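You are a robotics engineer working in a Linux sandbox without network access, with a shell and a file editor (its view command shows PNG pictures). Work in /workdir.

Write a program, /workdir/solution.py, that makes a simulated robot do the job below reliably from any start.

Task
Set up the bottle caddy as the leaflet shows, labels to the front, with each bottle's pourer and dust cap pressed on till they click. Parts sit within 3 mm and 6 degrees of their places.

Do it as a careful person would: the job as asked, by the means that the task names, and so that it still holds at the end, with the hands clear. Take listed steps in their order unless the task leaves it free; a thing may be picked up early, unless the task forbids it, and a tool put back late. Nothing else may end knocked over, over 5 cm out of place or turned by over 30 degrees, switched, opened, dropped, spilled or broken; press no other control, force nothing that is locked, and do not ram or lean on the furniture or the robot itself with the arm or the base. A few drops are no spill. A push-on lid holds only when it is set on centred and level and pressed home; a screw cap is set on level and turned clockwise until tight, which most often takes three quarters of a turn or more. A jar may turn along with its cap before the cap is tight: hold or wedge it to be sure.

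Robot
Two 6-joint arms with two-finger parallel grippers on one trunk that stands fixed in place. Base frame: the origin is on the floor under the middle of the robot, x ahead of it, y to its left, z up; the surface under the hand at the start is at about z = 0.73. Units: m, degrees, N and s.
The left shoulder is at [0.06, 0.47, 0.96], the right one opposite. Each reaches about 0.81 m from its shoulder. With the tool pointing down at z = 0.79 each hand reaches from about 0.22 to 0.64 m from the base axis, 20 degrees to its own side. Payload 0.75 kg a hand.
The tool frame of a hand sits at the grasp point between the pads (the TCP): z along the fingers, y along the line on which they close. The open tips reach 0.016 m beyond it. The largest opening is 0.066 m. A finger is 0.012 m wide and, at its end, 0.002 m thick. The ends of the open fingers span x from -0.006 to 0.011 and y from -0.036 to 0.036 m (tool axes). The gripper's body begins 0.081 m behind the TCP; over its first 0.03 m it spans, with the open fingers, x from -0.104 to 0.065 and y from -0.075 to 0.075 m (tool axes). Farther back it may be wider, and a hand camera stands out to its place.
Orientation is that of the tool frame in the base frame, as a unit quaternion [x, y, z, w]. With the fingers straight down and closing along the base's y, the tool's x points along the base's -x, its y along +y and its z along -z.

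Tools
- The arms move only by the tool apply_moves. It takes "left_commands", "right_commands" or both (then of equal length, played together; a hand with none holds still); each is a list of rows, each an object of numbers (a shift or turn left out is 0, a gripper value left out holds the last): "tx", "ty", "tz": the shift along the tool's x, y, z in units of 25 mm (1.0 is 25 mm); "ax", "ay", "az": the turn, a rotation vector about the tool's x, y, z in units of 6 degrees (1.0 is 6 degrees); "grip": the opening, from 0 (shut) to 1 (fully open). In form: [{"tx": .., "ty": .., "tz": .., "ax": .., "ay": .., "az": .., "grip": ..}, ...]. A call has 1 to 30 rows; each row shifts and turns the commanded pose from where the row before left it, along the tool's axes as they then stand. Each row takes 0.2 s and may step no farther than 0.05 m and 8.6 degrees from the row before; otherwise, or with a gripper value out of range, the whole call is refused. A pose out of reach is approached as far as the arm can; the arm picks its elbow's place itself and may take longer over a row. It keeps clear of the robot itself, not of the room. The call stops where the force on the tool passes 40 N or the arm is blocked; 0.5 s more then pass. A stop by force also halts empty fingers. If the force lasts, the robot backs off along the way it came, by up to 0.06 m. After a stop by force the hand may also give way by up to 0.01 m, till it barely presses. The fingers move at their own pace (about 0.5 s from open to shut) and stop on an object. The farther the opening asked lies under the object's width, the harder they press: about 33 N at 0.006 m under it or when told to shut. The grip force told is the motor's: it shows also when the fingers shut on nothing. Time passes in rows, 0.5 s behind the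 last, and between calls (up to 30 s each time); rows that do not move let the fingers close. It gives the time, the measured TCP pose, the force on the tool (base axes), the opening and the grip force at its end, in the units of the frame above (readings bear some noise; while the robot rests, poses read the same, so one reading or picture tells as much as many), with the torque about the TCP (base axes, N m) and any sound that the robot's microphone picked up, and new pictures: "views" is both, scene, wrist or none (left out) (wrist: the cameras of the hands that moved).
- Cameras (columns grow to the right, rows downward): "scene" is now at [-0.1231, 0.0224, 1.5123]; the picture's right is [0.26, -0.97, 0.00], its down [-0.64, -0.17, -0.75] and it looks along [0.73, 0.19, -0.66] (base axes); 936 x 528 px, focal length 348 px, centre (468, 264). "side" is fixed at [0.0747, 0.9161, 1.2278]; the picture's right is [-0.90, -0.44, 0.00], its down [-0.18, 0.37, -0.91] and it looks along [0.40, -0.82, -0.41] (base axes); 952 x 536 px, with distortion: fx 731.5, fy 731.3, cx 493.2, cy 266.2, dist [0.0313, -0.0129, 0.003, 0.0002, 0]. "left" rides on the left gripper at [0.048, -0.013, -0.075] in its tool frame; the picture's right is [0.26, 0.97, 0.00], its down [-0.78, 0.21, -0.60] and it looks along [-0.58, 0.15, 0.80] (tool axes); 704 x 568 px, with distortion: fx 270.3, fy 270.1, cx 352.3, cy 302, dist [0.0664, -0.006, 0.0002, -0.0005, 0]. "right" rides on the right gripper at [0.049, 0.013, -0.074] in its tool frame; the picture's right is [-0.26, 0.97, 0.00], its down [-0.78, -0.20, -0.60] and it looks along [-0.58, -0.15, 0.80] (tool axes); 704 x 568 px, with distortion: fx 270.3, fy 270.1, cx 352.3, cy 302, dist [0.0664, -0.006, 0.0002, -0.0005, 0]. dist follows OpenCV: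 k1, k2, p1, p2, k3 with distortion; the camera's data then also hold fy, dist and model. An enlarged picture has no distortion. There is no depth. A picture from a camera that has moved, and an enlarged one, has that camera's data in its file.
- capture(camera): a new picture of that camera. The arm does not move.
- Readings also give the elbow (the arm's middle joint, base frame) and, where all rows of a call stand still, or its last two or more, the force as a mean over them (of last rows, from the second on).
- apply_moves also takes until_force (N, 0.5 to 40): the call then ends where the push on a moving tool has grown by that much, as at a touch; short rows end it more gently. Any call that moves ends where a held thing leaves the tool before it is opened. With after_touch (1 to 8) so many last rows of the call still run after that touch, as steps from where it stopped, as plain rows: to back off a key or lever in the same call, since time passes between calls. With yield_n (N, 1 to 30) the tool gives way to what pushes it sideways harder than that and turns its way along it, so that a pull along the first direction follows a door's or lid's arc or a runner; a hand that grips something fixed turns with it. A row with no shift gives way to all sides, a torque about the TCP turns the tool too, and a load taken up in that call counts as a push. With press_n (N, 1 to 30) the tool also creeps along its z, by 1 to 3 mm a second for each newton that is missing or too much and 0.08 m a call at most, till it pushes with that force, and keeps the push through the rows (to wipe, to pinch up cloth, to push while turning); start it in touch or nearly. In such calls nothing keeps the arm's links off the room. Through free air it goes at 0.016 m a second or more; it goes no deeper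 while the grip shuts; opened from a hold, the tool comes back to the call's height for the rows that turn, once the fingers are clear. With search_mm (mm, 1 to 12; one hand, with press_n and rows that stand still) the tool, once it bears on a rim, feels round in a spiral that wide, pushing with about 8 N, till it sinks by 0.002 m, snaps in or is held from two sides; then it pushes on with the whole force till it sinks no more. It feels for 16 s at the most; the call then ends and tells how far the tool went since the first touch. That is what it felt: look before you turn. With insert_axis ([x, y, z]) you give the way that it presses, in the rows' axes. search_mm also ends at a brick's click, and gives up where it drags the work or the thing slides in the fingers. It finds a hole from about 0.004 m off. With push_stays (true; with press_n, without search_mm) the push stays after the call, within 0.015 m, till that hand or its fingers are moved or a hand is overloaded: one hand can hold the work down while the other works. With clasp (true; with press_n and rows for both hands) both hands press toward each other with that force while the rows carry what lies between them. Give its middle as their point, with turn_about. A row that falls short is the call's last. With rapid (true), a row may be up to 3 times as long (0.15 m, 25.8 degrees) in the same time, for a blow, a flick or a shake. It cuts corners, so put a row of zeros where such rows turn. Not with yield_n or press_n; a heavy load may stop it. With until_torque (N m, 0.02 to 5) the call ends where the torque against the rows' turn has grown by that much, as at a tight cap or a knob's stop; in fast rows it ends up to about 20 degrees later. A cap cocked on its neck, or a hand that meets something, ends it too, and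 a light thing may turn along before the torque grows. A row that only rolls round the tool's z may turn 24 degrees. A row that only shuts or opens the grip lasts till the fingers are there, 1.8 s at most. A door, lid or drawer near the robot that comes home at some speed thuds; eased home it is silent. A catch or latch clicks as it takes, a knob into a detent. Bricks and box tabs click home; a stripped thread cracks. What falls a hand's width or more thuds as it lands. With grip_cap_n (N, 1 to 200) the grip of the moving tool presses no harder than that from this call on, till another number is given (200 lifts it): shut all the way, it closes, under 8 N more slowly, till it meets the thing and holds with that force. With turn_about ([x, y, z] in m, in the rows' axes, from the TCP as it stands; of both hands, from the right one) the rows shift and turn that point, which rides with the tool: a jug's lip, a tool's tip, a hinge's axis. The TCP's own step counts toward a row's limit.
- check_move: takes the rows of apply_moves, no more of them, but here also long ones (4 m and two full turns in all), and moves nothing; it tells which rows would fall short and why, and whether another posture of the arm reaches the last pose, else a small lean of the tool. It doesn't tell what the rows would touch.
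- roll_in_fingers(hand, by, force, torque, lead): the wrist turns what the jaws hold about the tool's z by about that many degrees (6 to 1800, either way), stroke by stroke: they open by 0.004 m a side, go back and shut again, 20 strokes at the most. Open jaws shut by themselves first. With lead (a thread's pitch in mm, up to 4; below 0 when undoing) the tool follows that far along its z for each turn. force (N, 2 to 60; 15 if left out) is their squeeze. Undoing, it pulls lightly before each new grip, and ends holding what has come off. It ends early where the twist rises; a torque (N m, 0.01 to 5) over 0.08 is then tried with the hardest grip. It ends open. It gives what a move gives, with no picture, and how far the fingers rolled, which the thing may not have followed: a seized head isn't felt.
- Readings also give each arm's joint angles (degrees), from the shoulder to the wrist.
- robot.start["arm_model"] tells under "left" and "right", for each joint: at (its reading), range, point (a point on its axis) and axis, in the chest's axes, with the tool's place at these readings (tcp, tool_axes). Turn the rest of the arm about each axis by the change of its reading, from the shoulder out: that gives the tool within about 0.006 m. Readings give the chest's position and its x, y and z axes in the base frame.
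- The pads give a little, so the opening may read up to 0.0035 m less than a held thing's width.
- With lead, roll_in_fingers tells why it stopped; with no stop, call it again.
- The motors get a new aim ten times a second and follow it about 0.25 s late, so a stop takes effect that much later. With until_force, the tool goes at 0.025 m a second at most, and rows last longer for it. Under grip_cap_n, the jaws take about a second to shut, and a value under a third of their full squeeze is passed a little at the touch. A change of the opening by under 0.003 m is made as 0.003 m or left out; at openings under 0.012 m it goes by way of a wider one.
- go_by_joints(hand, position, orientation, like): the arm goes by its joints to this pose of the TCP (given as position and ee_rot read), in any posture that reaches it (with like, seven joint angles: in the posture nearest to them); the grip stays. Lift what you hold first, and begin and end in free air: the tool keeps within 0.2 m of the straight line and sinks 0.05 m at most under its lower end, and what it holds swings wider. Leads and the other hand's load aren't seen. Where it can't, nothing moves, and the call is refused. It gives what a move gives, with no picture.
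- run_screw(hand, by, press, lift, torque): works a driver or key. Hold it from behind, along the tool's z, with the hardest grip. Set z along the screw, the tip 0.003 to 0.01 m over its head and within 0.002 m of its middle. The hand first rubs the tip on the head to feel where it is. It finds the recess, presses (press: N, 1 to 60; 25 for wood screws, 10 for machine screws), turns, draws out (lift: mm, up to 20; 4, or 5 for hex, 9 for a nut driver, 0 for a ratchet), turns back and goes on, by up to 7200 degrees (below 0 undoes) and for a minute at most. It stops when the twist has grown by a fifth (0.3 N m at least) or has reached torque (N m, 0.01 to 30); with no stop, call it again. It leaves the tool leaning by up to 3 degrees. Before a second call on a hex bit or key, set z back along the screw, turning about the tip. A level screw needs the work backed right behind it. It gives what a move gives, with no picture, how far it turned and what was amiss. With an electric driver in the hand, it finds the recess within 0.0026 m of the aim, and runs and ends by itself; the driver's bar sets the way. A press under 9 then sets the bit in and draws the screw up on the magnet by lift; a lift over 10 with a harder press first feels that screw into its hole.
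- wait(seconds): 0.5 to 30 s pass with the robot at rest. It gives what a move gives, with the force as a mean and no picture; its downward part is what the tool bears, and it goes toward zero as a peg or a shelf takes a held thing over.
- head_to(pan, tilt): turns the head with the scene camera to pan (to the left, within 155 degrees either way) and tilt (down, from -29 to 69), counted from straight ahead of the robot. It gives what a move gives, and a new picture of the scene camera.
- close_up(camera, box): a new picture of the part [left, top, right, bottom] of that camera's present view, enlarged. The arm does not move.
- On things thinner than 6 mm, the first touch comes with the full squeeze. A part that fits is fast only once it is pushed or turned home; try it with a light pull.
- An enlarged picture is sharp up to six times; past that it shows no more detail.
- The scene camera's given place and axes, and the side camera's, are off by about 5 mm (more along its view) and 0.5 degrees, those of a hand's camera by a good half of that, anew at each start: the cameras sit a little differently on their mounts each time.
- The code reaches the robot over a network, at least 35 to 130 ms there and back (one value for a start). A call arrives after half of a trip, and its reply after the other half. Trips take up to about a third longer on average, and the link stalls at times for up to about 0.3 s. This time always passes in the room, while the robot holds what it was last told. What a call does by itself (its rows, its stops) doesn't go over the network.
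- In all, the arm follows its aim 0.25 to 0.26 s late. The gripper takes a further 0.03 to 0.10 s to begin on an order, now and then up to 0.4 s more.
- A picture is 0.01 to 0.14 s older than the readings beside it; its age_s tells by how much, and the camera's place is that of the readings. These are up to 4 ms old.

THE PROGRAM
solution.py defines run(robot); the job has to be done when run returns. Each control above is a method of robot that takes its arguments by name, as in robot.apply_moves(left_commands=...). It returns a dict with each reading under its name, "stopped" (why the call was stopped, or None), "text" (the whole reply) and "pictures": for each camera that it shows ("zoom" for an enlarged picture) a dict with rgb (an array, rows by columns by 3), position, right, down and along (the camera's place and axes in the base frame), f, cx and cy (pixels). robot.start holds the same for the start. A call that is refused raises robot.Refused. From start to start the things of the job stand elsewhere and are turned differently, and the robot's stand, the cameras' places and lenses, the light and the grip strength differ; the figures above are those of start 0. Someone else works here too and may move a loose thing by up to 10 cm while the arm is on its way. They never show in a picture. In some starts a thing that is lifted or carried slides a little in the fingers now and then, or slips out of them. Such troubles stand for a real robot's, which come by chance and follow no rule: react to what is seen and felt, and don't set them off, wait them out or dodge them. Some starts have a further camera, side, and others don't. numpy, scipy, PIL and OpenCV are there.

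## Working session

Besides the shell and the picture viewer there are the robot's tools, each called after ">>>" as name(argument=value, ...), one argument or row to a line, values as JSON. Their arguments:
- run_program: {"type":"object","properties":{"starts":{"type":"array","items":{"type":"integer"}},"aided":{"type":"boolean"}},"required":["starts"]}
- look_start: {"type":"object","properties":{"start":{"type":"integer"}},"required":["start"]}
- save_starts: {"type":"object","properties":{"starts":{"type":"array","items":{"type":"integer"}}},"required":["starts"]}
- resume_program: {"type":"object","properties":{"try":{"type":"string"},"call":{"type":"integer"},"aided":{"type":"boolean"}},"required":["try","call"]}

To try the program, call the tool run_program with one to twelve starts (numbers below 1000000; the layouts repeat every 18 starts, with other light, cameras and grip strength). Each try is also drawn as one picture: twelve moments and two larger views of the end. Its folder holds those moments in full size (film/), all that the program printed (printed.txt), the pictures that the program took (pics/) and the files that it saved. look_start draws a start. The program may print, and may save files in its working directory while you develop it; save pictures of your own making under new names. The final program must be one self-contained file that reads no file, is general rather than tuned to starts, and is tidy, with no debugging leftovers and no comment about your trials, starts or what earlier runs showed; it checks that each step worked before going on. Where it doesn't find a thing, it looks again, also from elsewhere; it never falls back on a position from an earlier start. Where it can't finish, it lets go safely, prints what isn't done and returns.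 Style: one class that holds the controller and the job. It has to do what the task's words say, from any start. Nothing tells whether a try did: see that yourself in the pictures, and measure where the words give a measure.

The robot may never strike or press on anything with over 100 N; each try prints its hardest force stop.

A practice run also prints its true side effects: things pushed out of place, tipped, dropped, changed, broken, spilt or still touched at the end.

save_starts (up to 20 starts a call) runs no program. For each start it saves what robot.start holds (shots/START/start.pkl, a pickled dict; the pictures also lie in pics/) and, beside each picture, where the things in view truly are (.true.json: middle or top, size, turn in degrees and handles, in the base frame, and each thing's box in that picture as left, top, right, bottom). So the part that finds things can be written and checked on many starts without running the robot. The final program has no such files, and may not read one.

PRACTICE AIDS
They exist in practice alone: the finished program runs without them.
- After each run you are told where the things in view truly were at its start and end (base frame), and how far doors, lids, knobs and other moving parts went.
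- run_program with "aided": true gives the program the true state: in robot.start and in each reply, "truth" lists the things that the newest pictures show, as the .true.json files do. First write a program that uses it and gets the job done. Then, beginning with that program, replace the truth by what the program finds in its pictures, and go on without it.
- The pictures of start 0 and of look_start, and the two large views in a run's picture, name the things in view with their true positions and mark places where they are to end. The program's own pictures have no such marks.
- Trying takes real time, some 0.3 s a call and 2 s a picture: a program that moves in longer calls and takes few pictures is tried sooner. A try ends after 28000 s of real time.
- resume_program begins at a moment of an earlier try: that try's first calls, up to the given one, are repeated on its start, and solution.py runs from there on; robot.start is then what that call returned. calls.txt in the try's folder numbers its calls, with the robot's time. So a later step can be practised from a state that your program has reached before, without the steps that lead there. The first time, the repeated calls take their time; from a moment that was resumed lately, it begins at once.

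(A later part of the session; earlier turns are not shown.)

```bash
cd /workdir && cat src/a_*.py src/b_*.py src/c_*.py
```

```text
"""Set up the bottle caddy: bottles, pourers, dust caps and measures, in the leaflet's order."""
import contextlib
import functools
import itertools
from types import SimpleNamespace as Record

import cv2
import numpy as np
from scipy.linalg import block_diag
from scipy.sparse import coo_matrix
from scipy.sparse.csgraph import connected_components
from scipy.spatial import ConvexHull
from scipy.spatial.transform import Rotation

MM = 0.001
DEG = np.pi / 180
EX, EY, EZ = np.eye(3)


# ---------------------------------------------------------------- poses (4 x 4 matrices)

def unit(v):
    v = np.asarray(v, float)
    return v / np.maximum(np.linalg.norm(v, axis=-1, keepdims=True), 1e-12)


def wrap(angle):
    return (angle + np.pi) % (2 * np.pi) - np.pi


def turn(vector):
    return cv2.Rodrigues(np.asarray(vector, float))[0]


def frame(place=(0, 0, 0), axes=np.eye(3)):
    pose = np.zeros((*np.broadcast_shapes(np.shape(place)[:-1], axes.shape[:-2]), 4, 4))
    pose[..., :3, :3], pose[..., :3, 3], pose[..., 3, 3] = axes, place, 1
    return pose


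def inverse(pose):
    return frame(-pose[:3, :3].T @ pose[:3, 3], pose[:3, :3].T)


def carry(pose, points):
    points = np.asarray(points)
    return points @ np.swapaxes(pose[..., :3, :3], -1, -2) + (pose[..., None, :3, 3] if points.ndim > 1 else pose[..., :3, 3])


def nudged(pose, step):
    """The pose shifted by step[:3] and turned about its own origin by step[3:]."""
    return frame(pose[:3, 3] + step[:3], turn(step[3:]) @ pose[:3, :3])


def difference(pose, origin):
    """The step with which nudged() leads from origin to pose."""
    spin = Rotation.from_matrix(pose[:3, :3] @ origin[:3, :3].T).as_rotvec()
    return np.r_[pose[:3, 3] - origin[:3, 3], spin]


def shifted(pose, shift):
    return frame(pose[..., :3, 3] + shift, pose[..., :3, :3])


def cross_matrix(v):
    return np.array([[0, -v[2], v[1]], [v[2], 0, -v[0]], [-v[1], v[0], 0]])


def about(axis, angle):
    cross, angle = cross_matrix(axis), np.asarray(angle)[..., None, None]
    return np.eye(3) + np.sin(angle) * cross + (1 - np.cos(angle)) * (cross @ cross)


def lever(arm):
    """Turns a small motion about one point into the same motion about that point plus arm."""
    matrix = np.eye(6)
    matrix[:3, 3:] = -cross_matrix(arm)
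    return matrix


def spread(shift_mm, turn_deg, axes=np.eye(3)):
    """Covariance of a pose from its standard deviations along and about the given axes."""
    sigma = np.r_[np.ones(3) * shift_mm * MM, np.ones(3) * turn_deg * DEG]
    both = np.kron(np.eye(2), axes)
    return both @ np.diag(sigma ** 2) @ both.T


# ---------------------------------------------------------------- shapes (given in mm, standing on z = 0, front at -y)
# An edge sample is a row: point, direction, the normals of the two faces that meet there, when it shows,
# the colour on its inner side, and its weight. A mark is a row: point, colour, and 1 or -1 for has it or hasn't.

ANY, GREEN, RED, YELLOW, WINE, DARK, GREY, WHITE, PAPER = range(9)
ON_OUTLINE, AS_CREASE, FROM_FRONT = range(3)


def edge_rows(points, along, first, second, shows=AS_CREASE, colour=ANY, weight=1.0):
    count = len(points)
    vectors = [np.broadcast_to(unit(v), (count, 3)) for v in (along, first, second)]
    return np.hstack([np.asarray(points) * MM, *vectors, np.tile([shows, colour, weight], (count, 1))])


def line(start, end, first, second, pitch, **kind):
    start, end = np.array(start, float), np.array(end, float)
    count = max(1, round(np.linalg.norm(end - start) / pitch))
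    return edge_rows(start + np.outer((np.arange(count) + 0.5) / count, end - start), end - start, first, second, **kind)


def spokes(count, phase=0.0):
    angle = (np.arange(count) + phase) * 2 * np.pi / count
    return np.c_[np.cos(angle), np.sin(angle), np.zeros(count)]


def circle(centre, radius, first, second, pitch, **kind):
    """A level circle; its faces' normals are given as (outward, upward)."""
    out = spokes(max(12, round(2 * np.pi * radius / pitch)))
    return edge_rows(centre + radius * out, np.cross(EZ, out), *(out * a + EZ * b for a, b in (first, second)), **kind)


def rectangle(centre, half, first, second, pitch, **kind):
    """A level rectangle; its faces' normals are given as (outward, upward)."""
    rows = []
    for out in spokes(4):
        middle, reach = centre + out * np.r_[half, 0], np.cross(EZ, out) * np.r_[half, 0]
        rows.append(line(middle - reach, middle + reach, *(out * a + EZ * b for a, b in (first, second)), pitch, **kind))
    return np.vstack(rows)


def flank(low, high, pitch, core=(0, 0), **kind):
    """The outline of a cone from low to high, each (radius, z), or of a block's core rounded by that radius."""
    rows = []
    for out, *faces in zip(spokes(32, 0.5), spokes(32), spokes(32, 1)):
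        ends = [np.sign(out) * np.r_[core, 0] + radius * out + z * EZ for radius, z in (low, high)]
        normals = [face * (high[1] - low[1]) + EZ * (low[0] - high[0]) for face in faces]
        rows.append(line(*ends, *normals, pitch, shows=ON_OUTLINE, **kind))
    return np.vstack(rows)


def border(corners, pitch, **kind):
    """The border of a flat sheet whose corners run anticlockwise when seen from its front."""
    corners = np.array(corners, float)
    front = np.cross(corners[1] - corners[0], corners[2] - corners[1])
    return np.vstack([line(start, end, front, np.cross(end - start, front), pitch, shows=FROM_FRONT, **kind)
                      for start, end in zip(corners, np.roll(corners, -1, axis=0))])


def grid(xs, ys, zs):
    return np.array(list(itertools.product(xs, ys, zs)), float)


def rings(*profile, count=12):
    return np.vstack([radius * spokes(count) + z * EZ for radius, z in profile])


def marks(points, colour, sign=1):
    return np.c_[np.asarray(points) * MM, np.tile([colour, sign], (len(points), 1))]


def solid(*points):
    """The convex hull of the points: its corners and its planes (normal, offset; negative inside)."""
    hull = ConvexHull(np.vstack(points) * MM)
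    return Record(corners=hull.points[hull.vertices],
                  planes=hull.equations[np.unique(hull.equations.round(5), axis=0, return_index=True)[1]])


def placed(solids, pose):
    return [Record(corners=carry(pose, part.corners), planes=part.planes @ inverse(pose)) for part in solids]


def make_shape(edges, tells, solids, **traits):
    corners = np.vstack([part.corners for part in solids])
    return Record(edges=np.vstack(edges), marks=np.vstack(tells), solids=solids, corners=corners,
                  middle=(corners.min(0) + corners.max(0)) / 2, **traits)


def grasp(height, reach, width):
    """The pads take a part at this height on its axis, where it is this wide, and the tips reach this far past it."""
    return Record(point=height * MM * EZ, pads=np.array([2, 0, 16 - reach]) * MM, width=width * MM,
                  opening=(width + 16) * MM)


SQUARE_POCKETS = {GREEN: (-104, 0, 10), RED: (-34, 0, 10), YELLOW: (36, 0, 10)}
ROUND_POCKETS = {"large": ((96, 16, 24), 17.5, 40), "small": ((138, -16, 24), 14.5, 31)}


def caddy_shape():
    edges = [rectangle(36 * EZ, (160, 45), (1, 0), (0, 1), 6), flank((0, 6), (0, 34), 6, core=(160, 45))]
    for x, y, _ in SQUARE_POCKETS.values():
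        edges += [rectangle((x, y, 34), (24, 24), (-1, 0), (-1, 1), 6),
                  rectangle((x, y, 36), (26, 26), (0, 1), (-1, 1), 6, shows=ON_OUTLINE)]
    for (x, y, _), radius, _ in ROUND_POCKETS.values():
        edges += [circle((x, y, 34), radius + 0.8, (-1, 0), (-1, 1), 6),
                  circle((x, y, 36), radius + 2.8, (0, 1), (-1, 1), 6, shows=ON_OUTLINE)]
    along = np.linspace(-148, 148, 10)
    tells = [marks(grid(along, (-34, 34), [30]), DARK), marks(grid(along[::2], (-75, 75), [18]), DARK, -1),
             marks(grid((-185, 185), (-30, -15, 0, 15, 30), [18]), DARK, -1)]
    return make_shape(edges, tells, [solid(grid((-160, 160), (-45, 45), (0, 36)))], kind="caddy", turns=1, least_match=0.42)


def leaflet_shape():
    lean = about(EX, -30 * DEG).T
    sheet = np.array([(-210, 0, 6), (210, 0, 6), (210, 0, 303), (-210, 0, 303)]) @ lean
    across, up = np.linspace(-195, 195, 8), np.linspace(20, 285, 6)
    tells = [marks(grid(across, [0], up[[0, -1]]) @ lean, WHITE), marks(grid(across[[0, -1]], [0], up) @ lean, WHITE),
             marks(grid(across, [0], (-12, 322)) @ lean, WHITE, -1), marks(grid((-228, 228), [0], up) @ lean, WHITE, -1)]
    return make_shape([border(sheet, 10)], tells, [solid(sheet, grid((-210, 210), (0, 193), [0]))],
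                      kind="leaflet", turns=1, least_match=0.45)


def holder_shape():
    along = np.linspace(-82, 82, 8)
    tells = [marks(grid((-19, 19), along, [24]), WHITE), marks(grid((-36, 36), along[1::2], [24]), WHITE, -1),
             marks(grid((-18, -6, 6, 18), (-102, 102), [24]), WHITE, -1)]
    return make_shape([rectangle(24 * EZ, (25, 90), (1, 0), (0, 1), 4)], tells,
                      [solid(grid((-25, 25), (-90, 90), (0, 24)))], kind="holder", turns=2, least_match=0.45)


def label_marks(low, high):
    return grid((-12, -8, 8, 12), [-23], np.linspace(low, high, 3)) * MM


def bottle_shape(colour=None):
    """Without a colour: a bottle whose label hasn't been seen."""
    edges = [flank((5, 14), (5, 82), 4, core=(18, 18), weight=0.7), flank((12, 108), (12, 120), 2.5),
             circle(127 * EZ, 13.4, (1, 0), (1, 1), 1.5, shows=ON_OUTLINE), flank((13.4, 121), (13.4, 127), 1.5),
             circle(128 * EZ, 12.4, (1, 1), (0, 1), 1.5, shows=ON_OUTLINE),
             circle(128 * EZ, 10.2, (0, 1), (-1, 1), 2.5, weight=0.5)]
    for out in spokes(4):
        middle, reach = 23 * out + 84 * EZ, 18 * np.cross(EZ, out)
        edges.append(line(middle - reach, middle + reach, out, out + 0.8 * EZ, 2.5, shows=ON_OUTLINE))
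    if colour:
        edges.append(border([(-16, -23, 64), (16, -23, 64), (16, -23, 80.5), (-16, -23, 80.5)], 2, colour=colour))
        edges += [line((x, -23, 38), (x, -23, 63), -EY, x * EX, 2, shows=FROM_FRONT) for x in (-16, 16)]
    body = np.vstack([grid((-23, 23), (-20, 20), (0, 84)), grid((-20, 20), (-23, 23), (0, 84))])
    tells = [marks(rings((19, 40), (13, 62), (8, 72), count=8), WINE), marks(rings((52, 75), count=8), WINE, -1)]
    return make_shape(edges, tells, [solid(body, rings((13, 105), count=8)), solid(rings((13.4, 100), (13.4, 128)))],
                      kind="bottle", turns=1 if colour else 4, least_match=0.42, grasp=grasp(122, 14, 26.8), entry=26 * MM)


def pourer_shape(colour):
    collar = dict(shows=ON_OUTLINE, colour=colour)
    edges = [flank((14.5, 21.5), (14.5, 32), 1.5, colour=colour), circle(20 * EZ, 13, (1, -1), (0, -1), 1.5, **collar),
             circle(21.5 * EZ, 14.5, (1, 0), (1, -1), 1.5, **collar), circle(32 * EZ, 14.5, (1, 0), (6, 5), 1.5, **collar),
             circle(35 * EZ, 12, (6, 5), (0, 1), 1.5, **collar), circle(4 * EZ, 8.5, (1, 1), (1, -1), 2, shows=ON_OUTLINE),
             flank((4.2, 42), (3, 62), 3), flank((3, 62), (3, 72), 3), circle(72 * EZ, 2.3, (0, 1), (-1, 0), 0.8)]
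    tells = [marks(rings((9, 28), count=12), colour), marks(rings((27, 28), count=8), colour, -1)]
    solids = [solid(rings((6, 0), (8.5, 4), (8.5, 20))), solid(rings((13, 20), (14.5, 21.5), (14.5, 32), (12, 35))),
              solid(rings((5, 35), (3, 72), count=8))]
    return make_shape(edges, tells, solids, kind="pourer", turns=0, least_match=0.37, grasp=grasp(27, 6, 29), entry=20 * MM)


def cap_shape(colour):
    rim = dict(shows=ON_OUTLINE, colour=colour)
    edges = [flank((7.5, 0), (7.5, 20), 1, colour=colour), flank((7.5, 20), (5.5, 24), 1, colour=colour),
             circle(0 * EZ, 7.5, (1, 0), (0, -1), 1, **rim), circle(20 * EZ, 7.5, (1, 0), (2, 1), 1, **rim),
             circle(24 * EZ, 5.5, (2, 1), (0, 1), 1, **rim),
             circle(24 * EZ, 5.5, (0, 1), (2, 1), 1.5, shows=FROM_FRONT), circle(0 * EZ, 7.5, (0, -1), (1, 0), 2, shows=FROM_FRONT)]
    tells = [marks(rings((3, 7), (3, 17), count=6), colour), marks(rings((21, 12), count=12), colour, -1)]
    return make_shape(edges, tells, [solid(rings((7.5, 0), (7.5, 20), (5.5, 24)))],
                      kind="cap", turns=0, least_match=0.35, grasp=grasp(13, 6, 15), entry=15 * MM)


def measure_shape(radius, height):
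    edges = [circle(height * EZ, radius - 0.5, (1, 0), (0, 1), 1.5), flank((radius, 2), (radius, height), 3, weight=0.5)]
    tells = [marks(rings((radius - 4, height), (5, height), count=8), GREY),
             marks(rings((radius + 6, height), count=12), GREY, -1)]
    return make_shape(edges, tells, [solid(rings((radius, 0), (radius, height)))],
                      kind="measure", turns=0, least_match=0.5, grasp=grasp(height - 9, 8, 2 * radius), entry=12 * MM)


# The hand in tool axes, as stacks of rectangles (z, x from, x to, y from, y to); a finger's y counts from its pad.
WIDEST = 66 * MM
FINGER = [(16, -3, 8, 0, 2), (-20, -18, 15, 0, 21), (-30, -23, 18, 1, 25), (-43, -28, 26, 2, 29), (-75, -23, 21, 2, 29)]
HAND_BODY = [[(-73, -24, 18, -76, 76), (-99, -36, 28, -76, 76)], [(-99, -44, 16, -22, 22), (-135, -44, 20, -22, 22)],
             [(-94, -106, -95, -25, 25), (-116, -116, -44, -25, 25), (-138, -90, -44, -25, 25)]]
HAND_CAMERA = [(-64, 44, 58, -28, 28), (-80, 36, 68, -30, 30), (-93, 16, 62, -26, 26)]


def sections(stack):
    return [grid((x0, x1), (y0, y1), [z]) for z, x0, x1, y0, y1 in stack]


def finger_stack(side, gap):
    return (np.array(FINGER, float) + np.array([0, 0, 0, 1, 1]) * gap / MM / 2) * (1, 1, 1, side, side)


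def hand_solids(gap):
    stacks = [finger_stack(-1, gap), finger_stack(1, gap), *HAND_BODY]
    return [solid(*pair) for stack in stacks for pair in itertools.pairwise(sections(stack))]


def skin(stack, pitch):
    """Points all over the surface of a stack."""
    points = []
    for upper, lower in itertools.pairwise(np.array(stack, float)):
        for z, x0, x1, y0, y1 in np.linspace(upper, lower, 2 + int((upper[0] - lower[0]) / pitch)):
            layer = grid(*(np.linspace(a, b, 2 + int(abs(b - a) / pitch)) for a, b in ((x0, x1), (y0, y1))), [z])
            points.append(layer[np.isin(layer[:, 0], (x0, x1)) | np.isin(layer[:, 1], (y0, y1)) | (z == stack[0][0])])
    return np.unique(np.vstack(points), axis=0) * MM


@functools.cache
def hand_balls(gap):
    """Small balls (centre, radius) that cover the hand, with more allowance the farther they are from the tips."""
    points = np.vstack([skin(finger_stack(side, gap), 11) for side in (-1, 1)]
                       + [skin(stack, 22) for stack in (*HAND_BODY, HAND_CAMERA)])
    return np.c_[points, 0.05 * (16 * MM - points[:, 2])]


# ---------------------------------------------------------------- the arms
# The functions here take one set of joint angles (or one pose) or a whole stack of them.

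SIDES = {"left": 1, "right": -1}
SHOULDER = {hand: np.array([0.06, 0.47 * side, 0.96]) for hand, side in SIDES.items()}
UPPER_ARM, FOREARM, WRIST_TO_TCP = 0.305853, 0.3, 0.19974
ELBOW_CRANK = np.arctan2(0.05955, 0.3)
# The ranges that are used: inside the joints' limits, and short of a straight elbow or wrist.
JOINT_LOW = np.array([-110, -60, 44, -150, 18, -166]) * DEG
JOINT_HIGH = np.array([110, 66, 160, 150, 119, 166]) * DEG
STIFFNESS = np.array([140, 240, 300, 78, 90, 20])
# How an arm differs from its readings: the joints' zeros, a shift of the tool, the camera's mount.
ZEROS, SHIFT, MOUNT = slice(0, 6), slice(6, 9), slice(9, 15)
ARM_ERROR_SIGMA = np.repeat([1.5 * DEG, 3 * DEG, 8 * MM, 3 * MM, 0.3 * DEG], 3)


def tool_axes(heading, tilt):
    """The fingers point down, leaning by tilt toward the heading."""
    return about(EZ, heading) @ about(EY, np.pi - tilt)


def posture(hand, degrees):
    """Joint angles of either arm from those of the right one."""
    return np.array(degrees) * DEG * np.where([1, 0, 0, 1, 0, 1], -SIDES[hand], 1)


def linkage(hand, q):
    """The tool's pose, a point on each joint's axis, and the axes."""
    q = np.moveaxis(q, -1, 0)
    plane = about(EZ, q[0])
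    elbow = SHOULDER[hand] + UPPER_ARM * (plane @ about(EY, q[1] + ELBOW_CRANK))[..., 2]
    forearm = plane @ about(EY, q[1] + q[2]) @ about(EZ, q[3])
    wrist = elbow + FOREARM * forearm[..., 2]
    axes = forearm @ about(EY, q[4]) @ about(EZ, q[5])
    shoulder = np.broadcast_to(SHOULDER[hand], elbow.shape)
    return (frame(wrist + WRIST_TO_TCP * axes[..., 2], axes),
            np.stack([shoulder, shoulder, elbow, wrist, wrist, wrist], -2),
            np.stack([plane[..., 2], plane[..., 1], plane[..., 1], forearm[..., 2], forearm[..., 1], axes[..., 2]], -2))


def tool_pose(hand, q):
    return linkage(hand, q)[0]


def joints_for(hand, pose):
    """Inverse kinematics, elbow up; toward a pose out of reach the arm is stretched."""
    axes = pose[..., :3, :3]
    x, y, z = np.moveaxis(pose[..., :3, 3] - WRIST_TO_TCP * axes[..., 2] - SHOULDER[hand], -1, 0)
    bend = np.arccos(np.clip((x * x + y * y + z * z - UPPER_ARM ** 2 - FOREARM ** 2) / (2 * UPPER_ARM * FOREARM), -1, 1))
    lean = np.arctan2(np.hypot(x, y), z) - np.arctan2(FOREARM * np.sin(bend), UPPER_ARM + FOREARM * np.cos(bend))
    rest = np.swapaxes(about(EZ, np.arctan2(y, x)) @ about(EY, lean + bend), -1, -2) @ axes
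    return np.stack([np.arctan2(y, x), lean - ELBOW_CRANK, bend + ELBOW_CRANK,
                     np.arctan2(rest[..., 1, 2], rest[..., 0, 2]), np.arccos(np.clip(rest[..., 2, 2], -1, 1)),
                     np.arctan2(rest[..., 2, 1], -rest[..., 2, 0])], -1)


def joint_room(q):
    return np.minimum(q - JOINT_LOW, JOINT_HIGH - q).min(-1)


def weight_torques(hand, q, load, links=1.0):
    """What a load (N) at the TCP and the links' own weight put on each joint."""
    pose, points, axes = linkage(hand, q)
    _, shoulder, elbow, wrist = np.moveaxis(points, -2, 0)[:4]
    weights = [(1, 8 * links, (shoulder + elbow) / 2), (2, 7 * links, (elbow + wrist) / 2),
               (5, 9 * links, wrist + 0.07 * pose[..., :3, 2]), (5, load, pose[..., :3, 3])]
    return sum(weight * ((place[..., None, :] - points) * np.cross(axes, EZ)).sum(-1) * (np.arange(6) <= last)
               for last, weight, place in weights)


def read_pose(reply, hand):
    return frame(reply[f"{hand}_position"], Rotation.from_quat(reply[f"{hand}_ee_rot"]).as_matrix())


def true_joints(hand, reading, error):
    return joints_for(hand, shifted(reading, error[SHIFT])) + error[ZEROS]


def reading_at(hand, q, error):
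    """The pose that the robot reads when its joints truly stand at q."""
    return shifted(tool_pose(hand, q - error[ZEROS]), -error[SHIFT])
```

```bash
cd /workdir && cat src/d_*.py src/e_*.py src/f_*.py
```

```text
# ---------------------------------------------------------------- cameras and self-calibration

SCENE_ERROR_SIGMA = np.repeat([7 * MM, 0.5 * DEG], 3)
UNSTEADY_SIGMA = np.repeat([0.15 * MM, 0.03 * DEG], 3)


def make_view(picture, camera, reply):
    """A picture with its lens and with what is needed to place the camera."""
    axes = Rotation.from_matrix(np.c_[picture["right"], picture["down"], picture["along"]]).as_matrix()
    pose, readings = frame(picture["position"], axes), {hand: read_pose(reply, hand) for hand in SIDES}
    return Record(camera=camera, rgb=np.asarray(picture["rgb"]), white=np.full(3, 170.0),
                  focal=np.array([picture["f"], picture.get("fy", picture["f"])]),
                  centre=np.array([picture["cx"], picture["cy"]]) - 0.5,
                  dist=np.array(picture.get("dist", np.zeros(5)), float),
                  pose=pose, mount=inverse(readings[camera]) @ pose if camera in SIDES else pose,
                  readings=readings, gaps={hand: reply[f"{hand}_finger_gap"] for hand in SIDES})


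def camera_pose(view, error):
    if view.camera in SIDES:
        q = true_joints(view.camera, view.readings[view.camera], error)
        return tool_pose(view.camera, q) @ nudged(view.mount, error[MOUNT])
    return nudged(view.mount, error)


def project(view, points):
    local = carry(inverse(view.pose), points)
    x, y = np.moveaxis(np.clip(local[..., :2] / np.maximum(local[..., 2:], 1e-4), -2, 2), -1, 0)
    k1, k2, p1, p2, _ = view.dist
    r = x * x + y * y
    gain = 1 + k1 * r + k2 * r * r
    bent = [x * gain + 2 * p1 * x * y + p2 * (r + 2 * x * x), y * gain + p1 * (r + 2 * y * y) + 2 * p2 * x * y]
    return np.stack(bent, -1) * view.focal + view.centre


def local_rays(view, pixels):
    flat = (np.asarray(pixels, float).reshape(-1, 1, 2) - view.centre) / view.focal
    straight = cv2.undistortPointsIter(flat, np.eye(3), view.dist, None, None, (3, 30, 1e-8))[:, 0]
    return unit(np.c_[straight, np.ones(len(straight))])


def rays(view, pixels):
    return local_rays(view, pixels) @ view.pose[:3, :3].T


def features(view):
    sift = cv2.SIFT_create(1500, contrastThreshold=0.02, enable_precise_upscale=True)
    grey = cv2.normalize(cv2.cvtColor(view.rgb, cv2.COLOR_RGB2GRAY), None, 0, 255, cv2.NORM_MINMAX)
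    keys, looks = sift.compute(grey, [key for key in sift.detect(grey) if key.size < 12])
    if len(keys) < 8:
        return np.zeros((0, 3)), np.zeros((0, 128))
    return local_rays(view, [key.pt for key in keys]), np.sqrt(looks / looks.sum(1, keepdims=True))


def sum_by(index, values, count):
    total = np.zeros((count, *values.shape[1:]))
    np.add.at(total, index, values)
    return total


def landmarks(views):
    """Points that several views show, and their sightings: which view, which point, along which ray."""
    local, looks = zip(*map(features, views))
    world = [ray @ view.pose[:3, :3].T for ray, view in zip(local, views)]
    eyes = np.array([view.pose[:3, 3] for view in views])
    first = np.cumsum([0] + [len(ray) for ray in local])
    links = [np.zeros((0, 2), int)]
    for i, j in itertools.combinations([k for k, ray in enumerate(local) if len(ray)], 2):
        unlike = 1 - looks[i] @ looks[j].T
        best, two = unlike.argmin(1), np.partition(unlike, 1, axis=1)
        a = np.flatnonzero((two[:, 0] < 0.4 * two[:, 1]) & (unlike.argmin(0)[best] == np.arange(len(best))))
        skew = (unit(np.cross(eyes[i] - eyes[j], world[i][a])) * world[j][best[a]]).sum(1)
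        a = a[abs(skew) < 0.2]
        if len(a) >= 8:
            links.append(np.c_[first[i] + a, first[j] + best[a]])
    links = np.vstack(links)
    count, point = connected_components(coo_matrix((np.ones(len(links)), links.T), (first[-1],) * 2), directed=False)
    seer, world = np.repeat(np.arange(len(views)), np.diff(first)), np.vstack(world)
    across = np.eye(3) - world[:, :, None] * world[:, None]
    normal = sum_by(point, across, count) + 1e-9 * np.eye(3)
    places = np.linalg.solve(normal, sum_by(point, across @ eyes[seer, :, None], count))[..., 0]
    astray = (unit(places[point] - eyes[seer]) * world).sum(1) < np.cos(0.15)
    sound = (np.bincount(point) >= 3) & (np.bincount(point, astray) == 0) & (np.linalg.eigvalsh(normal)[:, 0] > 0.02)
    keep = sound[point]
    return places[sound], seer[keep], (np.cumsum(sound) - 1)[point[keep]], np.vstack(local)[keep]


def adjust_bundle(views):
    """Finds the errors of arms and cameras with which all views agree on where the landmarks are.

    Returns them, the landmarks, and for each camera the number of views that have a good share in it."""
    places, seer, point, local = landmarks(views)
    sigma = {"left": ARM_ERROR_SIGMA, "right": ARM_ERROR_SIGMA, "scene": SCENE_ERROR_SIGMA}
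    sigma.update({k: UNSTEADY_SIGMA * (view.camera in SIDES) for k, view in enumerate(views)})
    ends = np.cumsum([len(s) for s in sigma.values()])
    span = {name: slice(end - len(s), end) for (name, s), end in zip(sigma.items(), ends)}
    state, size = np.zeros(ends[-1]), 6 * len(views)
    for tolerance in np.r_[np.geomspace(0.1, 0.001, 16), np.full(6, 0.001)]:
        poses, slope = [], np.zeros((len(views), 6, len(state)))
        for k, view in enumerate(views):
            error = state[span[view.camera]] * sigma[view.camera]
            pose = camera_pose(view, error)
            slope[k, :, span[view.camera]] = np.transpose([difference(camera_pose(view, error + step), pose) * 100
                                                           for step in np.diag(sigma[view.camera]) / 100])
            slope[k, :, span[k]] = np.diag(sigma[k])
            poses.append(nudged(pose, state[span[k]] * sigma[k]))
        poses, slope = np.array(poses)[seer], slope.reshape(size, -1)
        way = places[point] - poses[:, :3, 3]
        ray, distance = unit(way), np.linalg.norm(way, axis=1)
        miss = np.einsum("nij,nj->ni", poses[:, :3, :3], local) - ray
        trust = (distance > 0.08) / (1 + (miss ** 2).sum(1) / tolerance ** 2)
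        by_point = (np.eye(3) - ray[:, :, None] * ray[:, None]) / distance[:, None, None]
        both = np.concatenate([-by_point, np.cross(np.eye(3), ray[:, None]), by_point], axis=2)
        weighted = both.transpose(0, 2, 1) * (trust / tolerance ** 2)[:, None, None]
        normal, pull = weighted @ both, (weighted @ miss[..., None])[..., 0]
        loose = np.linalg.inv(sum_by(point, normal[:, 6:, 6:], len(places)) + 10 * np.eye(3))
        tie = np.zeros((len(places), len(views), 3, 6))
        np.add.at(tie, (point, seer), normal[:, 6:, :6])
        tie = tie.transpose(0, 2, 1, 3).reshape(-1, 3, size)
        follow, drift = (loose @ tie).reshape(-1, size), (loose @ sum_by(point, pull[:, 6:, None], len(places))).ravel()
        stiffness = block_diag(*sum_by(seer, normal[:, :6, :6], len(views))) - tie.reshape(-1, size).T @ follow
        force = sum_by(seer, pull[:, :6], len(views)).ravel() - tie.reshape(-1, size).T @ drift
        step = np.linalg.solve(slope.T @ stiffness @ slope + np.eye(len(state)), slope.T @ force - state)
        state += step
        places = places + (drift - follow @ (slope @ step)).reshape(-1, 3)
    agreeing = np.bincount(seer, trust > 0.5, len(views)) >= 20
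    cameras = ("left", "right", "scene")
    return ({camera: state[span[camera]] * sigma[camera] for camera in cameras},
            places[np.bincount(point, trust > 0.4, len(places)) >= 3],
            {camera: sum(good for good, view in zip(agreeing, views) if view.camera == camera) for camera in cameras})


# ---------------------------------------------------------------- fitting shapes to pictures

WOOD = np.array([0.8, 0.63, 0.49])


def ramp(value, low, high):
    return np.clip((value - low) / (high - low), 0, 1)


def likeness(balanced, colour):
    """How much each pixel looks like the colour; for ANY, its brightness and two hues (all logarithmic)."""
    r, g, b = cv2.split(np.log(balanced + 0.05))
    light, redder, yellower = (r + g) / 2, r - g, g - b
    return {ANY: lambda: cv2.merge([light, 1.5 * redder, yellower]),
            GREEN: lambda: ramp(-redder, -0.05, 0.45) * ramp(yellower, -0.05, 0.15),
            RED: lambda: ramp(redder - 0.7 * np.maximum(yellower, 0), 0.2, 0.8),
            YELLOW: lambda: ramp(yellower - abs(redder), 0.12, 0.6) * ramp(redder, -0.1, 0.05),
            WINE: lambda: np.maximum(ramp(-g, 0.8, 1.25) * ramp(redder, 0.03, 0.15),
                                     0.6 * ramp(-g, 0.4, 0.65) * ramp(-yellower, -0.1, 0)),
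            DARK: lambda: ramp(-g - 2 * yellower, 0.1, 0.4) * ramp(redder, 0.04, 0.12),
            GREY: lambda: ramp(-abs(r - b), -0.3, -0.16) * ramp(light, -1.7, -1.3),
            PAPER: lambda: ramp(light, -1.35, -0.95) * ramp(-redder, -0.36, -0.24) * ramp(-abs(yellower - 0.25), -0.3, -0.17),
            WHITE: lambda: ramp(-abs(r - b), -0.34, -0.2) * ramp(light, -0.6, -0.3)}[colour]()


def sample(image, pixels):
    return cv2.remap(image, pixels.astype(np.float32), None, cv2.INTER_LINEAR, borderMode=cv2.BORDER_REPLICATE)


def colour_at(view, colour, pixels, grain=1.0):
    """The likeness to the colour at rows of pixels, in a picture coarsened to this grain."""
    size, flat = np.array(view.rgb.shape[1::-1]), pixels.reshape(-1, 2)
    low = np.clip(flat.min(0) - 3 * grain, 0, size - 3 * grain).astype(int)
    high = np.clip(flat.max(0) + 4 * grain, low + 2 * grain, size).astype(int)
    patch = cv2.resize(view.rgb[low[1]:high[1], low[0]:high[0]], None, None, 1 / grain, 1 / grain, cv2.INTER_AREA)
    balanced = cv2.GaussianBlur(patch.astype(np.float32), (0, 0), 0.8) / view.white.astype(np.float32)
    return sample(likeness(balanced, colour), (pixels - low + 0.5) / grain - 0.5)


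def hidden(eye, points, solids, margin, own=False):
    """Which points lie in or behind one of the solids; a thing's own solids hide only what is behind them."""
    result, ways = np.zeros(len(points), bool), (points - eye).T
    for planes in (part.planes for part in solids):
        slope = planes[:, :3] @ ways + 1e-12
        crossing = (margin - planes[:, :3] @ eye - planes[:, 3])[:, None] / slope
        enter, leave = np.where(slope < 0, crossing, 0).max(0), np.where(slope > 0, crossing, 9).min(0)
        result |= (enter < np.minimum(leave, 1)) & (leave < (1 if own else np.inf))
    return result


def in_frame(view, pixels):
    return ((pixels > 3) & (pixels < np.array(view.rgb.shape[1::-1]) - 4)).all(-1)


def in_sight(view, points, screens):
    inside = in_frame(view, project(view, points))
    if inside.any():
        inside[inside] = ~hidden(view.pose[:3, 3], points[inside], view.screens + screens, 0.7 * MM)
    return inside


def outline(view, shape, pose, screens):
    """The edge samples that the view shows, with their pixels, outward normals and motion per step of the pose."""
    eye = carry(inverse(pose), view.pose[:3, 3])
    rows = shape.edges
    first, second = (((eye - rows[:, :3]) * rows[:, k:k + 3]).sum(1) > 0 for k in (6, 9))
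    rows = rows[np.choose(rows[:, 12].astype(int), [first ^ second, first | second, first])]
    rows = rows[~hidden(eye, rows[:, :3], shape.solids, 0.3 * MM, own=True)]
    seen = rows[in_sight(view, carry(pose, rows[:, :3]), screens)]
    if len(seen) < 15:
        return None
    points = carry(pose, seen[:, :3])
    pixels = project(view, points)
    by_shift = np.stack([(project(view, points + 1e-5 * axis) - pixels) / 1e-5 for axis in np.eye(3)], 2)
    along, out = (np.einsum("nij,nj->ni", by_shift, v @ pose[:3, :3].T)
                  for v in (seen[:, 3:6], seen[:, 6:9] * (seen[:, 12:13] != FROM_FRONT) + seen[:, 9:12]))
    normals = unit(along[:, ::-1] * (1, -1))
    normals *= np.where((normals * out).sum(1, keepdims=True) < 0, -1, 1)
    scale = np.linalg.norm(by_shift, axis=(1, 2)) / np.sqrt(2)
    return Record(view=view, pixels=pixels, normals=normals, colour=seen[:, 13].astype(int), scale=np.median(scale),
                  motion=np.concatenate([by_shift, np.cross((points - pose[:3, 3])[:, None], by_shift)], 2),
                  weight=seen[:, 14] * np.linalg.norm(along, axis=1) / scale, share=len(seen) / len(rows))


def outlines(views, shape, pose, screens, most=6):
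    """The outlines in those views that show the shape best."""
    found = filter(None, (outline(view, shape, pose, screens) for view in views))
    return sorted(found, key=lambda edges: -edges.weight.sum() ** 2 * edges.scale)[:most]


def edge_strength(edges, pixels, reach):
    """How clearly each sample lies on an edge of its kind; pixels holds rows of positions for all samples."""
    strength = np.zeros(pixels.shape[:2], np.float32)
    for colour in np.unique(edges.colour):
        part = edges.colour == colour
        sides = np.vstack([pixels[:, part] + side * reach * edges.normals[part] for side in (-1, 1)])
        step = np.subtract(*np.split(colour_at(edges.view, colour, sides, max(1, reach / 2)), 2))
        strength[:, part] = np.sqrt(np.einsum("ijk,ijk->ij", step, step)) if colour == ANY else np.maximum(step, 0)
    return strength


def rough_fit(sights, pose, doubt):
    """Tries poses at random within the doubt (a covariance), narrowing down on the best."""
    root = np.linalg.cholesky(doubt + 1e-14 * np.eye(6))
    motion = np.vstack([edges.motion @ root / edges.scale for edges in sights])
    stretch = np.einsum("nij,nik->jk", motion, motion) / len(motion)
    coarsest = min(np.sqrt(np.trace(stretch)) / 2, np.ptp(sights[0].pixels, axis=0).min() / sights[0].scale / 5)
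    finest = max(1.5 / sights[0].scale, 0.3 * MM)
    chance, best, width = np.random.default_rng(0), np.zeros((1, 6)), np.inf
    for reach in [finest * k for k in (8, 4, 2) if finest * k < coarsest] + [finest] * 2:
        scatter = np.linalg.cholesky(np.linalg.inv(np.eye(6) + stretch / width ** 2))
        tries = np.vstack([best, best[chance.integers(len(best), size=400)] + chance.normal(size=(400, 6)) @ scatter.T])
        scores = []
        for edges in sights:
            moved = edges.pixels + np.tensordot(tries @ root.T, edges.motion, (1, 2))
            strength = edge_strength(edges, moved, np.clip(reach * edges.scale, 1, 40))
            scores.append(np.average(strength / (strength + 0.3), axis=1, weights=edges.weight))
        score = np.average(scores, axis=0, weights=[edges.share for edges in sights]) - 0.003 * (tries ** 2).sum(1)
        best, width = tries[np.argsort(-score)[:8]], 0.7 * reach
    return nudged(pose, root @ best[0])


def edge_peaks(edges, slack):
    """The edges that the picture has near each sample: how far out they lie (pixels) and how clear they are."""
    offsets = np.arange(-round(3 * slack) - 2, round(3 * slack) + 3.0)[:, None]
    profile = edge_strength(edges, edges.pixels + offsets[..., None] * edges.normals, 1)
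    before, peak, after = profile[:-2], profile[1:-1], profile[2:]
    return (offsets[1:-1] + np.clip((after - before) / np.maximum(4 * peak - 2 * (before + after), 1e-6), -0.5, 0.5),
            peak ** 2 / (peak ** 2 + 0.1 ** 2) * ((peak >= before) & (peak > after)))


def colour_match(views, tells, pose, screens):
    """How well the marks that are in sight have their colours."""
    tells = tells[tells[:, 4] > 0]
    points, values = carry(pose, tells[:, :3]), [[0.5]]
    for view in views:
        seen = in_sight(view, points, screens)
        values += [colour_at(view, int(colour), project(view, points[seen & (tells[:, 3] == colour)])[None], 2)[0]
                   for colour in np.unique(tells[seen, 3])]
    return np.concatenate(values).mean()


def fit(views, shape, expected, doubt, screens):
    """Fits a shape's edges to the views. Gives the pose, the doubt that is left, how well the edges match (0 to 1)
    and how much of them is in sight (1 for each whole view); None if too little is."""
    sights = outlines(views, shape, expected, screens)
    if not sights:
        return None
    pose, belief = rough_fit(sights, expected, doubt), np.linalg.inv(doubt + 1e-14 * np.eye(6))
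    for ease in (2.5, 1.7, 1.3, 1, 1):
        sights = outlines([edges.view for edges in sights], shape, pose, screens)
        if not sights:
            return None
        for edges in sights:
            edges.slack = ease * np.hypot(0.8, 0.3 * MM * edges.scale)
            edges.spot, edges.clarity = edge_peaks(edges, edges.slack)
            edges.noise = spread(0.25 + 0.7 * np.linalg.norm(edges.view.pose[:3, 3] - pose[:3, 3]), 0.1)
        step = np.zeros(6)
        for _ in range(4):
            stiffness, force = belief.copy(), -belief @ difference(pose, expected)
            for edges in sights:
                slope = np.einsum("ni,nij->nj", edges.normals, edges.motion)
                vote = edges.clarity * np.exp(-0.5 * ((edges.spot - slope @ step) / edges.slack) ** 2)
                target, found = (vote * edges.spot).sum(0) / (vote.sum(0) + 1e-9), vote.sum(0) / (vote.sum(0) + 0.15)
                weighted = slope.T * found * edges.weight / edges.slack ** 2 * min(1, 30 / edges.weight.sum())
                weighted = np.linalg.solve(np.eye(6) + weighted @ slope @ edges.noise, weighted)
                stiffness, force = stiffness + weighted @ slope, force + weighted @ target
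                edges.match = np.average(vote.max(0), weights=edges.weight)
            step = np.linalg.solve(stiffness, force)
        pose = nudged(pose, step)
    shares = [edges.share for edges in sights]
    match = np.average([edges.match for edges in sights], weights=shares)
    tint = colour_match([edges.view for edges in sights], shape.marks, pose, screens)
    return Record(pose=pose, doubt=np.linalg.inv((stiffness + stiffness.T) / 2), sight=max(shares), match=match, tint=tint,
                  merit=min(match / shape.least_match, tint / (0.2 if shape.kind == "bottle" else 0.49)))


# ---------------------------------------------------------------- finding things

TABLE = 0.73
CELL = 4 * MM
AREA = np.stack(np.meshgrid(np.arange(0.19, 0.92, CELL), np.arange(-0.56, 0.66, CELL), [TABLE], indexing="ij"), -1)[:, :, 0]


def resting(shape, spot, axes):
    """The pose in which the shape, turned so, rests with its middle over the spot."""
    return frame(spot - np.r_[(axes @ shape.middle)[:2], (shape.corners @ axes[2]).min()], axes)


def stances(shape):
    """The turns in which a thing may be met: a list for standing, and one for each way of having fallen."""
    def around(count, span=2 * np.pi):
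        return about(EZ, np.arange(count) * span / count)

    standing = {"leaflet": around(16, 48 * DEG) @ about(EZ, -114 * DEG), "caddy": around(45, np.pi),
                "holder": around(30, np.pi)}
    fallen = [around(8 if shape.kind == "cap" else 36) @ about(EY, np.pi / 2)] * (shape.kind not in standing)
    inverted = [about(EY, [np.pi])] * (shape.kind in ("cap", "measure"))
    return [standing.get(shape.kind, around(1)), *fallen, *inverted]


def unexplained(view, solids):
    """A mask of the pixels that show neither the robot nor one of the solids."""
    mask = np.ones(view.rgb.shape[:2], np.uint8)
    for part in view.screens + solids:
        points = ((part.corners[:, None] + part.corners[::2]) / 2).reshape(-1, 3)
        points = np.vstack([part.corners, points])
        points = points[(points - view.pose[:3, 3]) @ view.pose[:3, 2] > 5 * MM]
        if len(points) > 2:
            cv2.fillConvexPoly(mask, cv2.convexHull(project(view, points).round().astype(np.int32)), 0)
    return cv2.erode(mask, np.ones((5, 5)), borderValue=0)


def colour_maps(views, solids):
    """Gives a function of colour and level (in cells over the table): a map of how well the views agree on it."""
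    masks = [unexplained(view, solids) for view in views]

    @functools.cache
    def image(index, colour):
        view = views[index]
        return (255 * likeness(cv2.blur(view.rgb, (3, 3)) / view.white.astype(np.float32), colour)).astype(np.uint8)

    @functools.cache
    def colour_map(colour, level):
        total, count = np.zeros((2, *AREA.shape[:2]), np.float32)
        for index, view in enumerate(views):
            pixels = project(view, AREA + level * CELL * EZ)
            weight = sample(masks[index], pixels) * (1 if view.camera in SIDES else 2)
            total, count = total + weight * (sample(image(index, colour), pixels) / 255), count + weight
        return np.float32([total / (count + 0.3), count / (count + 0.3)])

    return colour_map


def support(shape, pose, colour_map):
    """A map of how well the shape's marks fit when it is put, from this pose near the origin, on each cell."""
    sums = {1: 0, -1: 0}
    for (*cell, level), (colour, sign) in zip(np.rint(carry(pose, shape.marks[:, :3]) / CELL).astype(int), shape.marks[:, 3:]):
        sums[sign] += np.roll(colour_map(int(colour), level), np.negative(cell), (1, 2)) / (shape.marks[:, 4] == sign).sum()
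    return sums[1][0] / np.maximum(sums[1][1], 0.6) - 0.8 * sums[-1][0] / np.maximum(sums[-1][1], 0.5)


def guesses(shape, colour_map, floors):
    """Lists of poses to try, one for each place that has the shape's colours; floors are (height, mask of cells)."""
    for (height, mask), turns in itertools.product(floors, stances(shape)[:1 if shape.kind == "cap" else None]):
        maps = np.array([support(shape, resting(shape, height * EZ, axes), colour_map) for axes in turns])
        best = cv2.blur(maps.max(0), (3, 3)) * mask
        for _ in range(8 if shape.kind == "bottle" and len(turns) == 1 else 4):
            cell = np.unravel_index(best.argmax(), best.shape)
            if best[cell] < 0.15:
                break
            spot = AREA[cell] + height * EZ
            if shape.kind == "cap":
                yield [resting(shape, spot, axes) for axes in np.vstack(stances(shape))]
            else:
                yield look_alikes(shape, resting(shape, spot, turns[maps[:, *cell].argmax()]))
            best[np.linalg.norm(AREA - AREA[cell], axis=2) < 24 * MM] = 0


def footprint(solids):
    """A mask of the cells on which the solids stand."""
    cells = np.concatenate([AREA + 5 * MM * EZ, np.ones((*AREA.shape[:2], 1))], axis=2)
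    return np.any([(cells @ part.planes.T).max(2) < 0 for part in solids], axis=0)


def look_alikes(shape, pose):
    """The pose, and those about the same middle that are easily taken for it."""
    yaws = (0, 180) if shape.kind == "caddy" or abs(pose[2, 2]) < 0.5 else (0, 30, 60) if shape.turns == 4 else (0,)
    return [frame(carry(pose, shape.middle), about(EZ, yaw * DEG) @ pose[:3, :3]) @ frame(-shape.middle) for yaw in yaws]


def resting_doubt(shape, pose, shift_mm, height_mm=0.6):
    """The doubt about a thing that may have been pushed this far along what it rests on."""
    length = np.linalg.norm(((shape.corners - shape.middle) @ pose[:3, :3].T)[:, :2], axis=1).max()
    to_origin = lever(-pose[:3, :3] @ shape.middle)
    return to_origin @ spread((shift_mm, shift_mm, height_mm), (0.01, 0.01, min(shift_mm * MM / length / DEG, 15))) @ to_origin.T


def best_fit(views, shape, poses, shift_mm, screens, least=1.0):
    """The best of the fits that begin at these poses, upright ones preferred; None if none has this much merit."""
    fits = [fit(views, shape, pose, resting_doubt(shape, pose, shift_mm), screens) for pose in poses]
    return max((found for found in fits if found and found.merit > least and found.sight > 0.3),
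               key=lambda found: found.match + 0.05 * found.pose[2, 2], default=None)


def read_label(views, pose, screens):
    """The colour of a bottle's label, and its pose turned to where that is; else None, and turned to where it may be."""
    poses, colours = pose @ frame(axes=about(EZ, np.arange(0, 360, 5) * DEG)), (GREEN, RED, YELLOW)
    band, paper = (carry(poses, label_marks(*heights)) for heights in ((68, 77), (44, 60)))
    total, weights = np.zeros((len(colours), len(poses))), np.zeros(len(poses))
    for view in views:
        seen = [in_sight(view, points.reshape(-1, 3), screens).reshape(len(poses), -1) for points in (band, paper)]
        facing = -(unit(view.pose[:3, 3] - band.mean(1)) * poses[:, :3, 1]).sum(1)
        weight = ramp(facing, 0.15, 0.5) * ramp(np.minimum(seen[0].mean(1), seen[1].mean(1)), 0.2, 1)
        if weight.any():
            *tinted, plain = ((colour_at(view, colour, project(view, points)) * shown).sum(1) / (shown.sum(1) + 0.1)
                              for colour, points, shown in [*((colour, band, seen[0]) for colour in colours), (PAPER, paper, seen[1])])
            total, weights = total + weight * plain * tinted, weights + weight
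    clarity = total / (weights + 0.15)
    row, column = np.unravel_index((np.roll(clarity, 2, 1) + clarity + np.roll(clarity, -2, 1)).argmax(), clarity.shape)
    if clarity[row].max() > 0.45:
        return colours[row], poses[column]
    chance = clarity.max(0) - 0.15 * ramp(weights, 0, 1) - 0.01 * poses[:, 0, 1]
    return None, poses[18 * chance[::18].argmax()]
```

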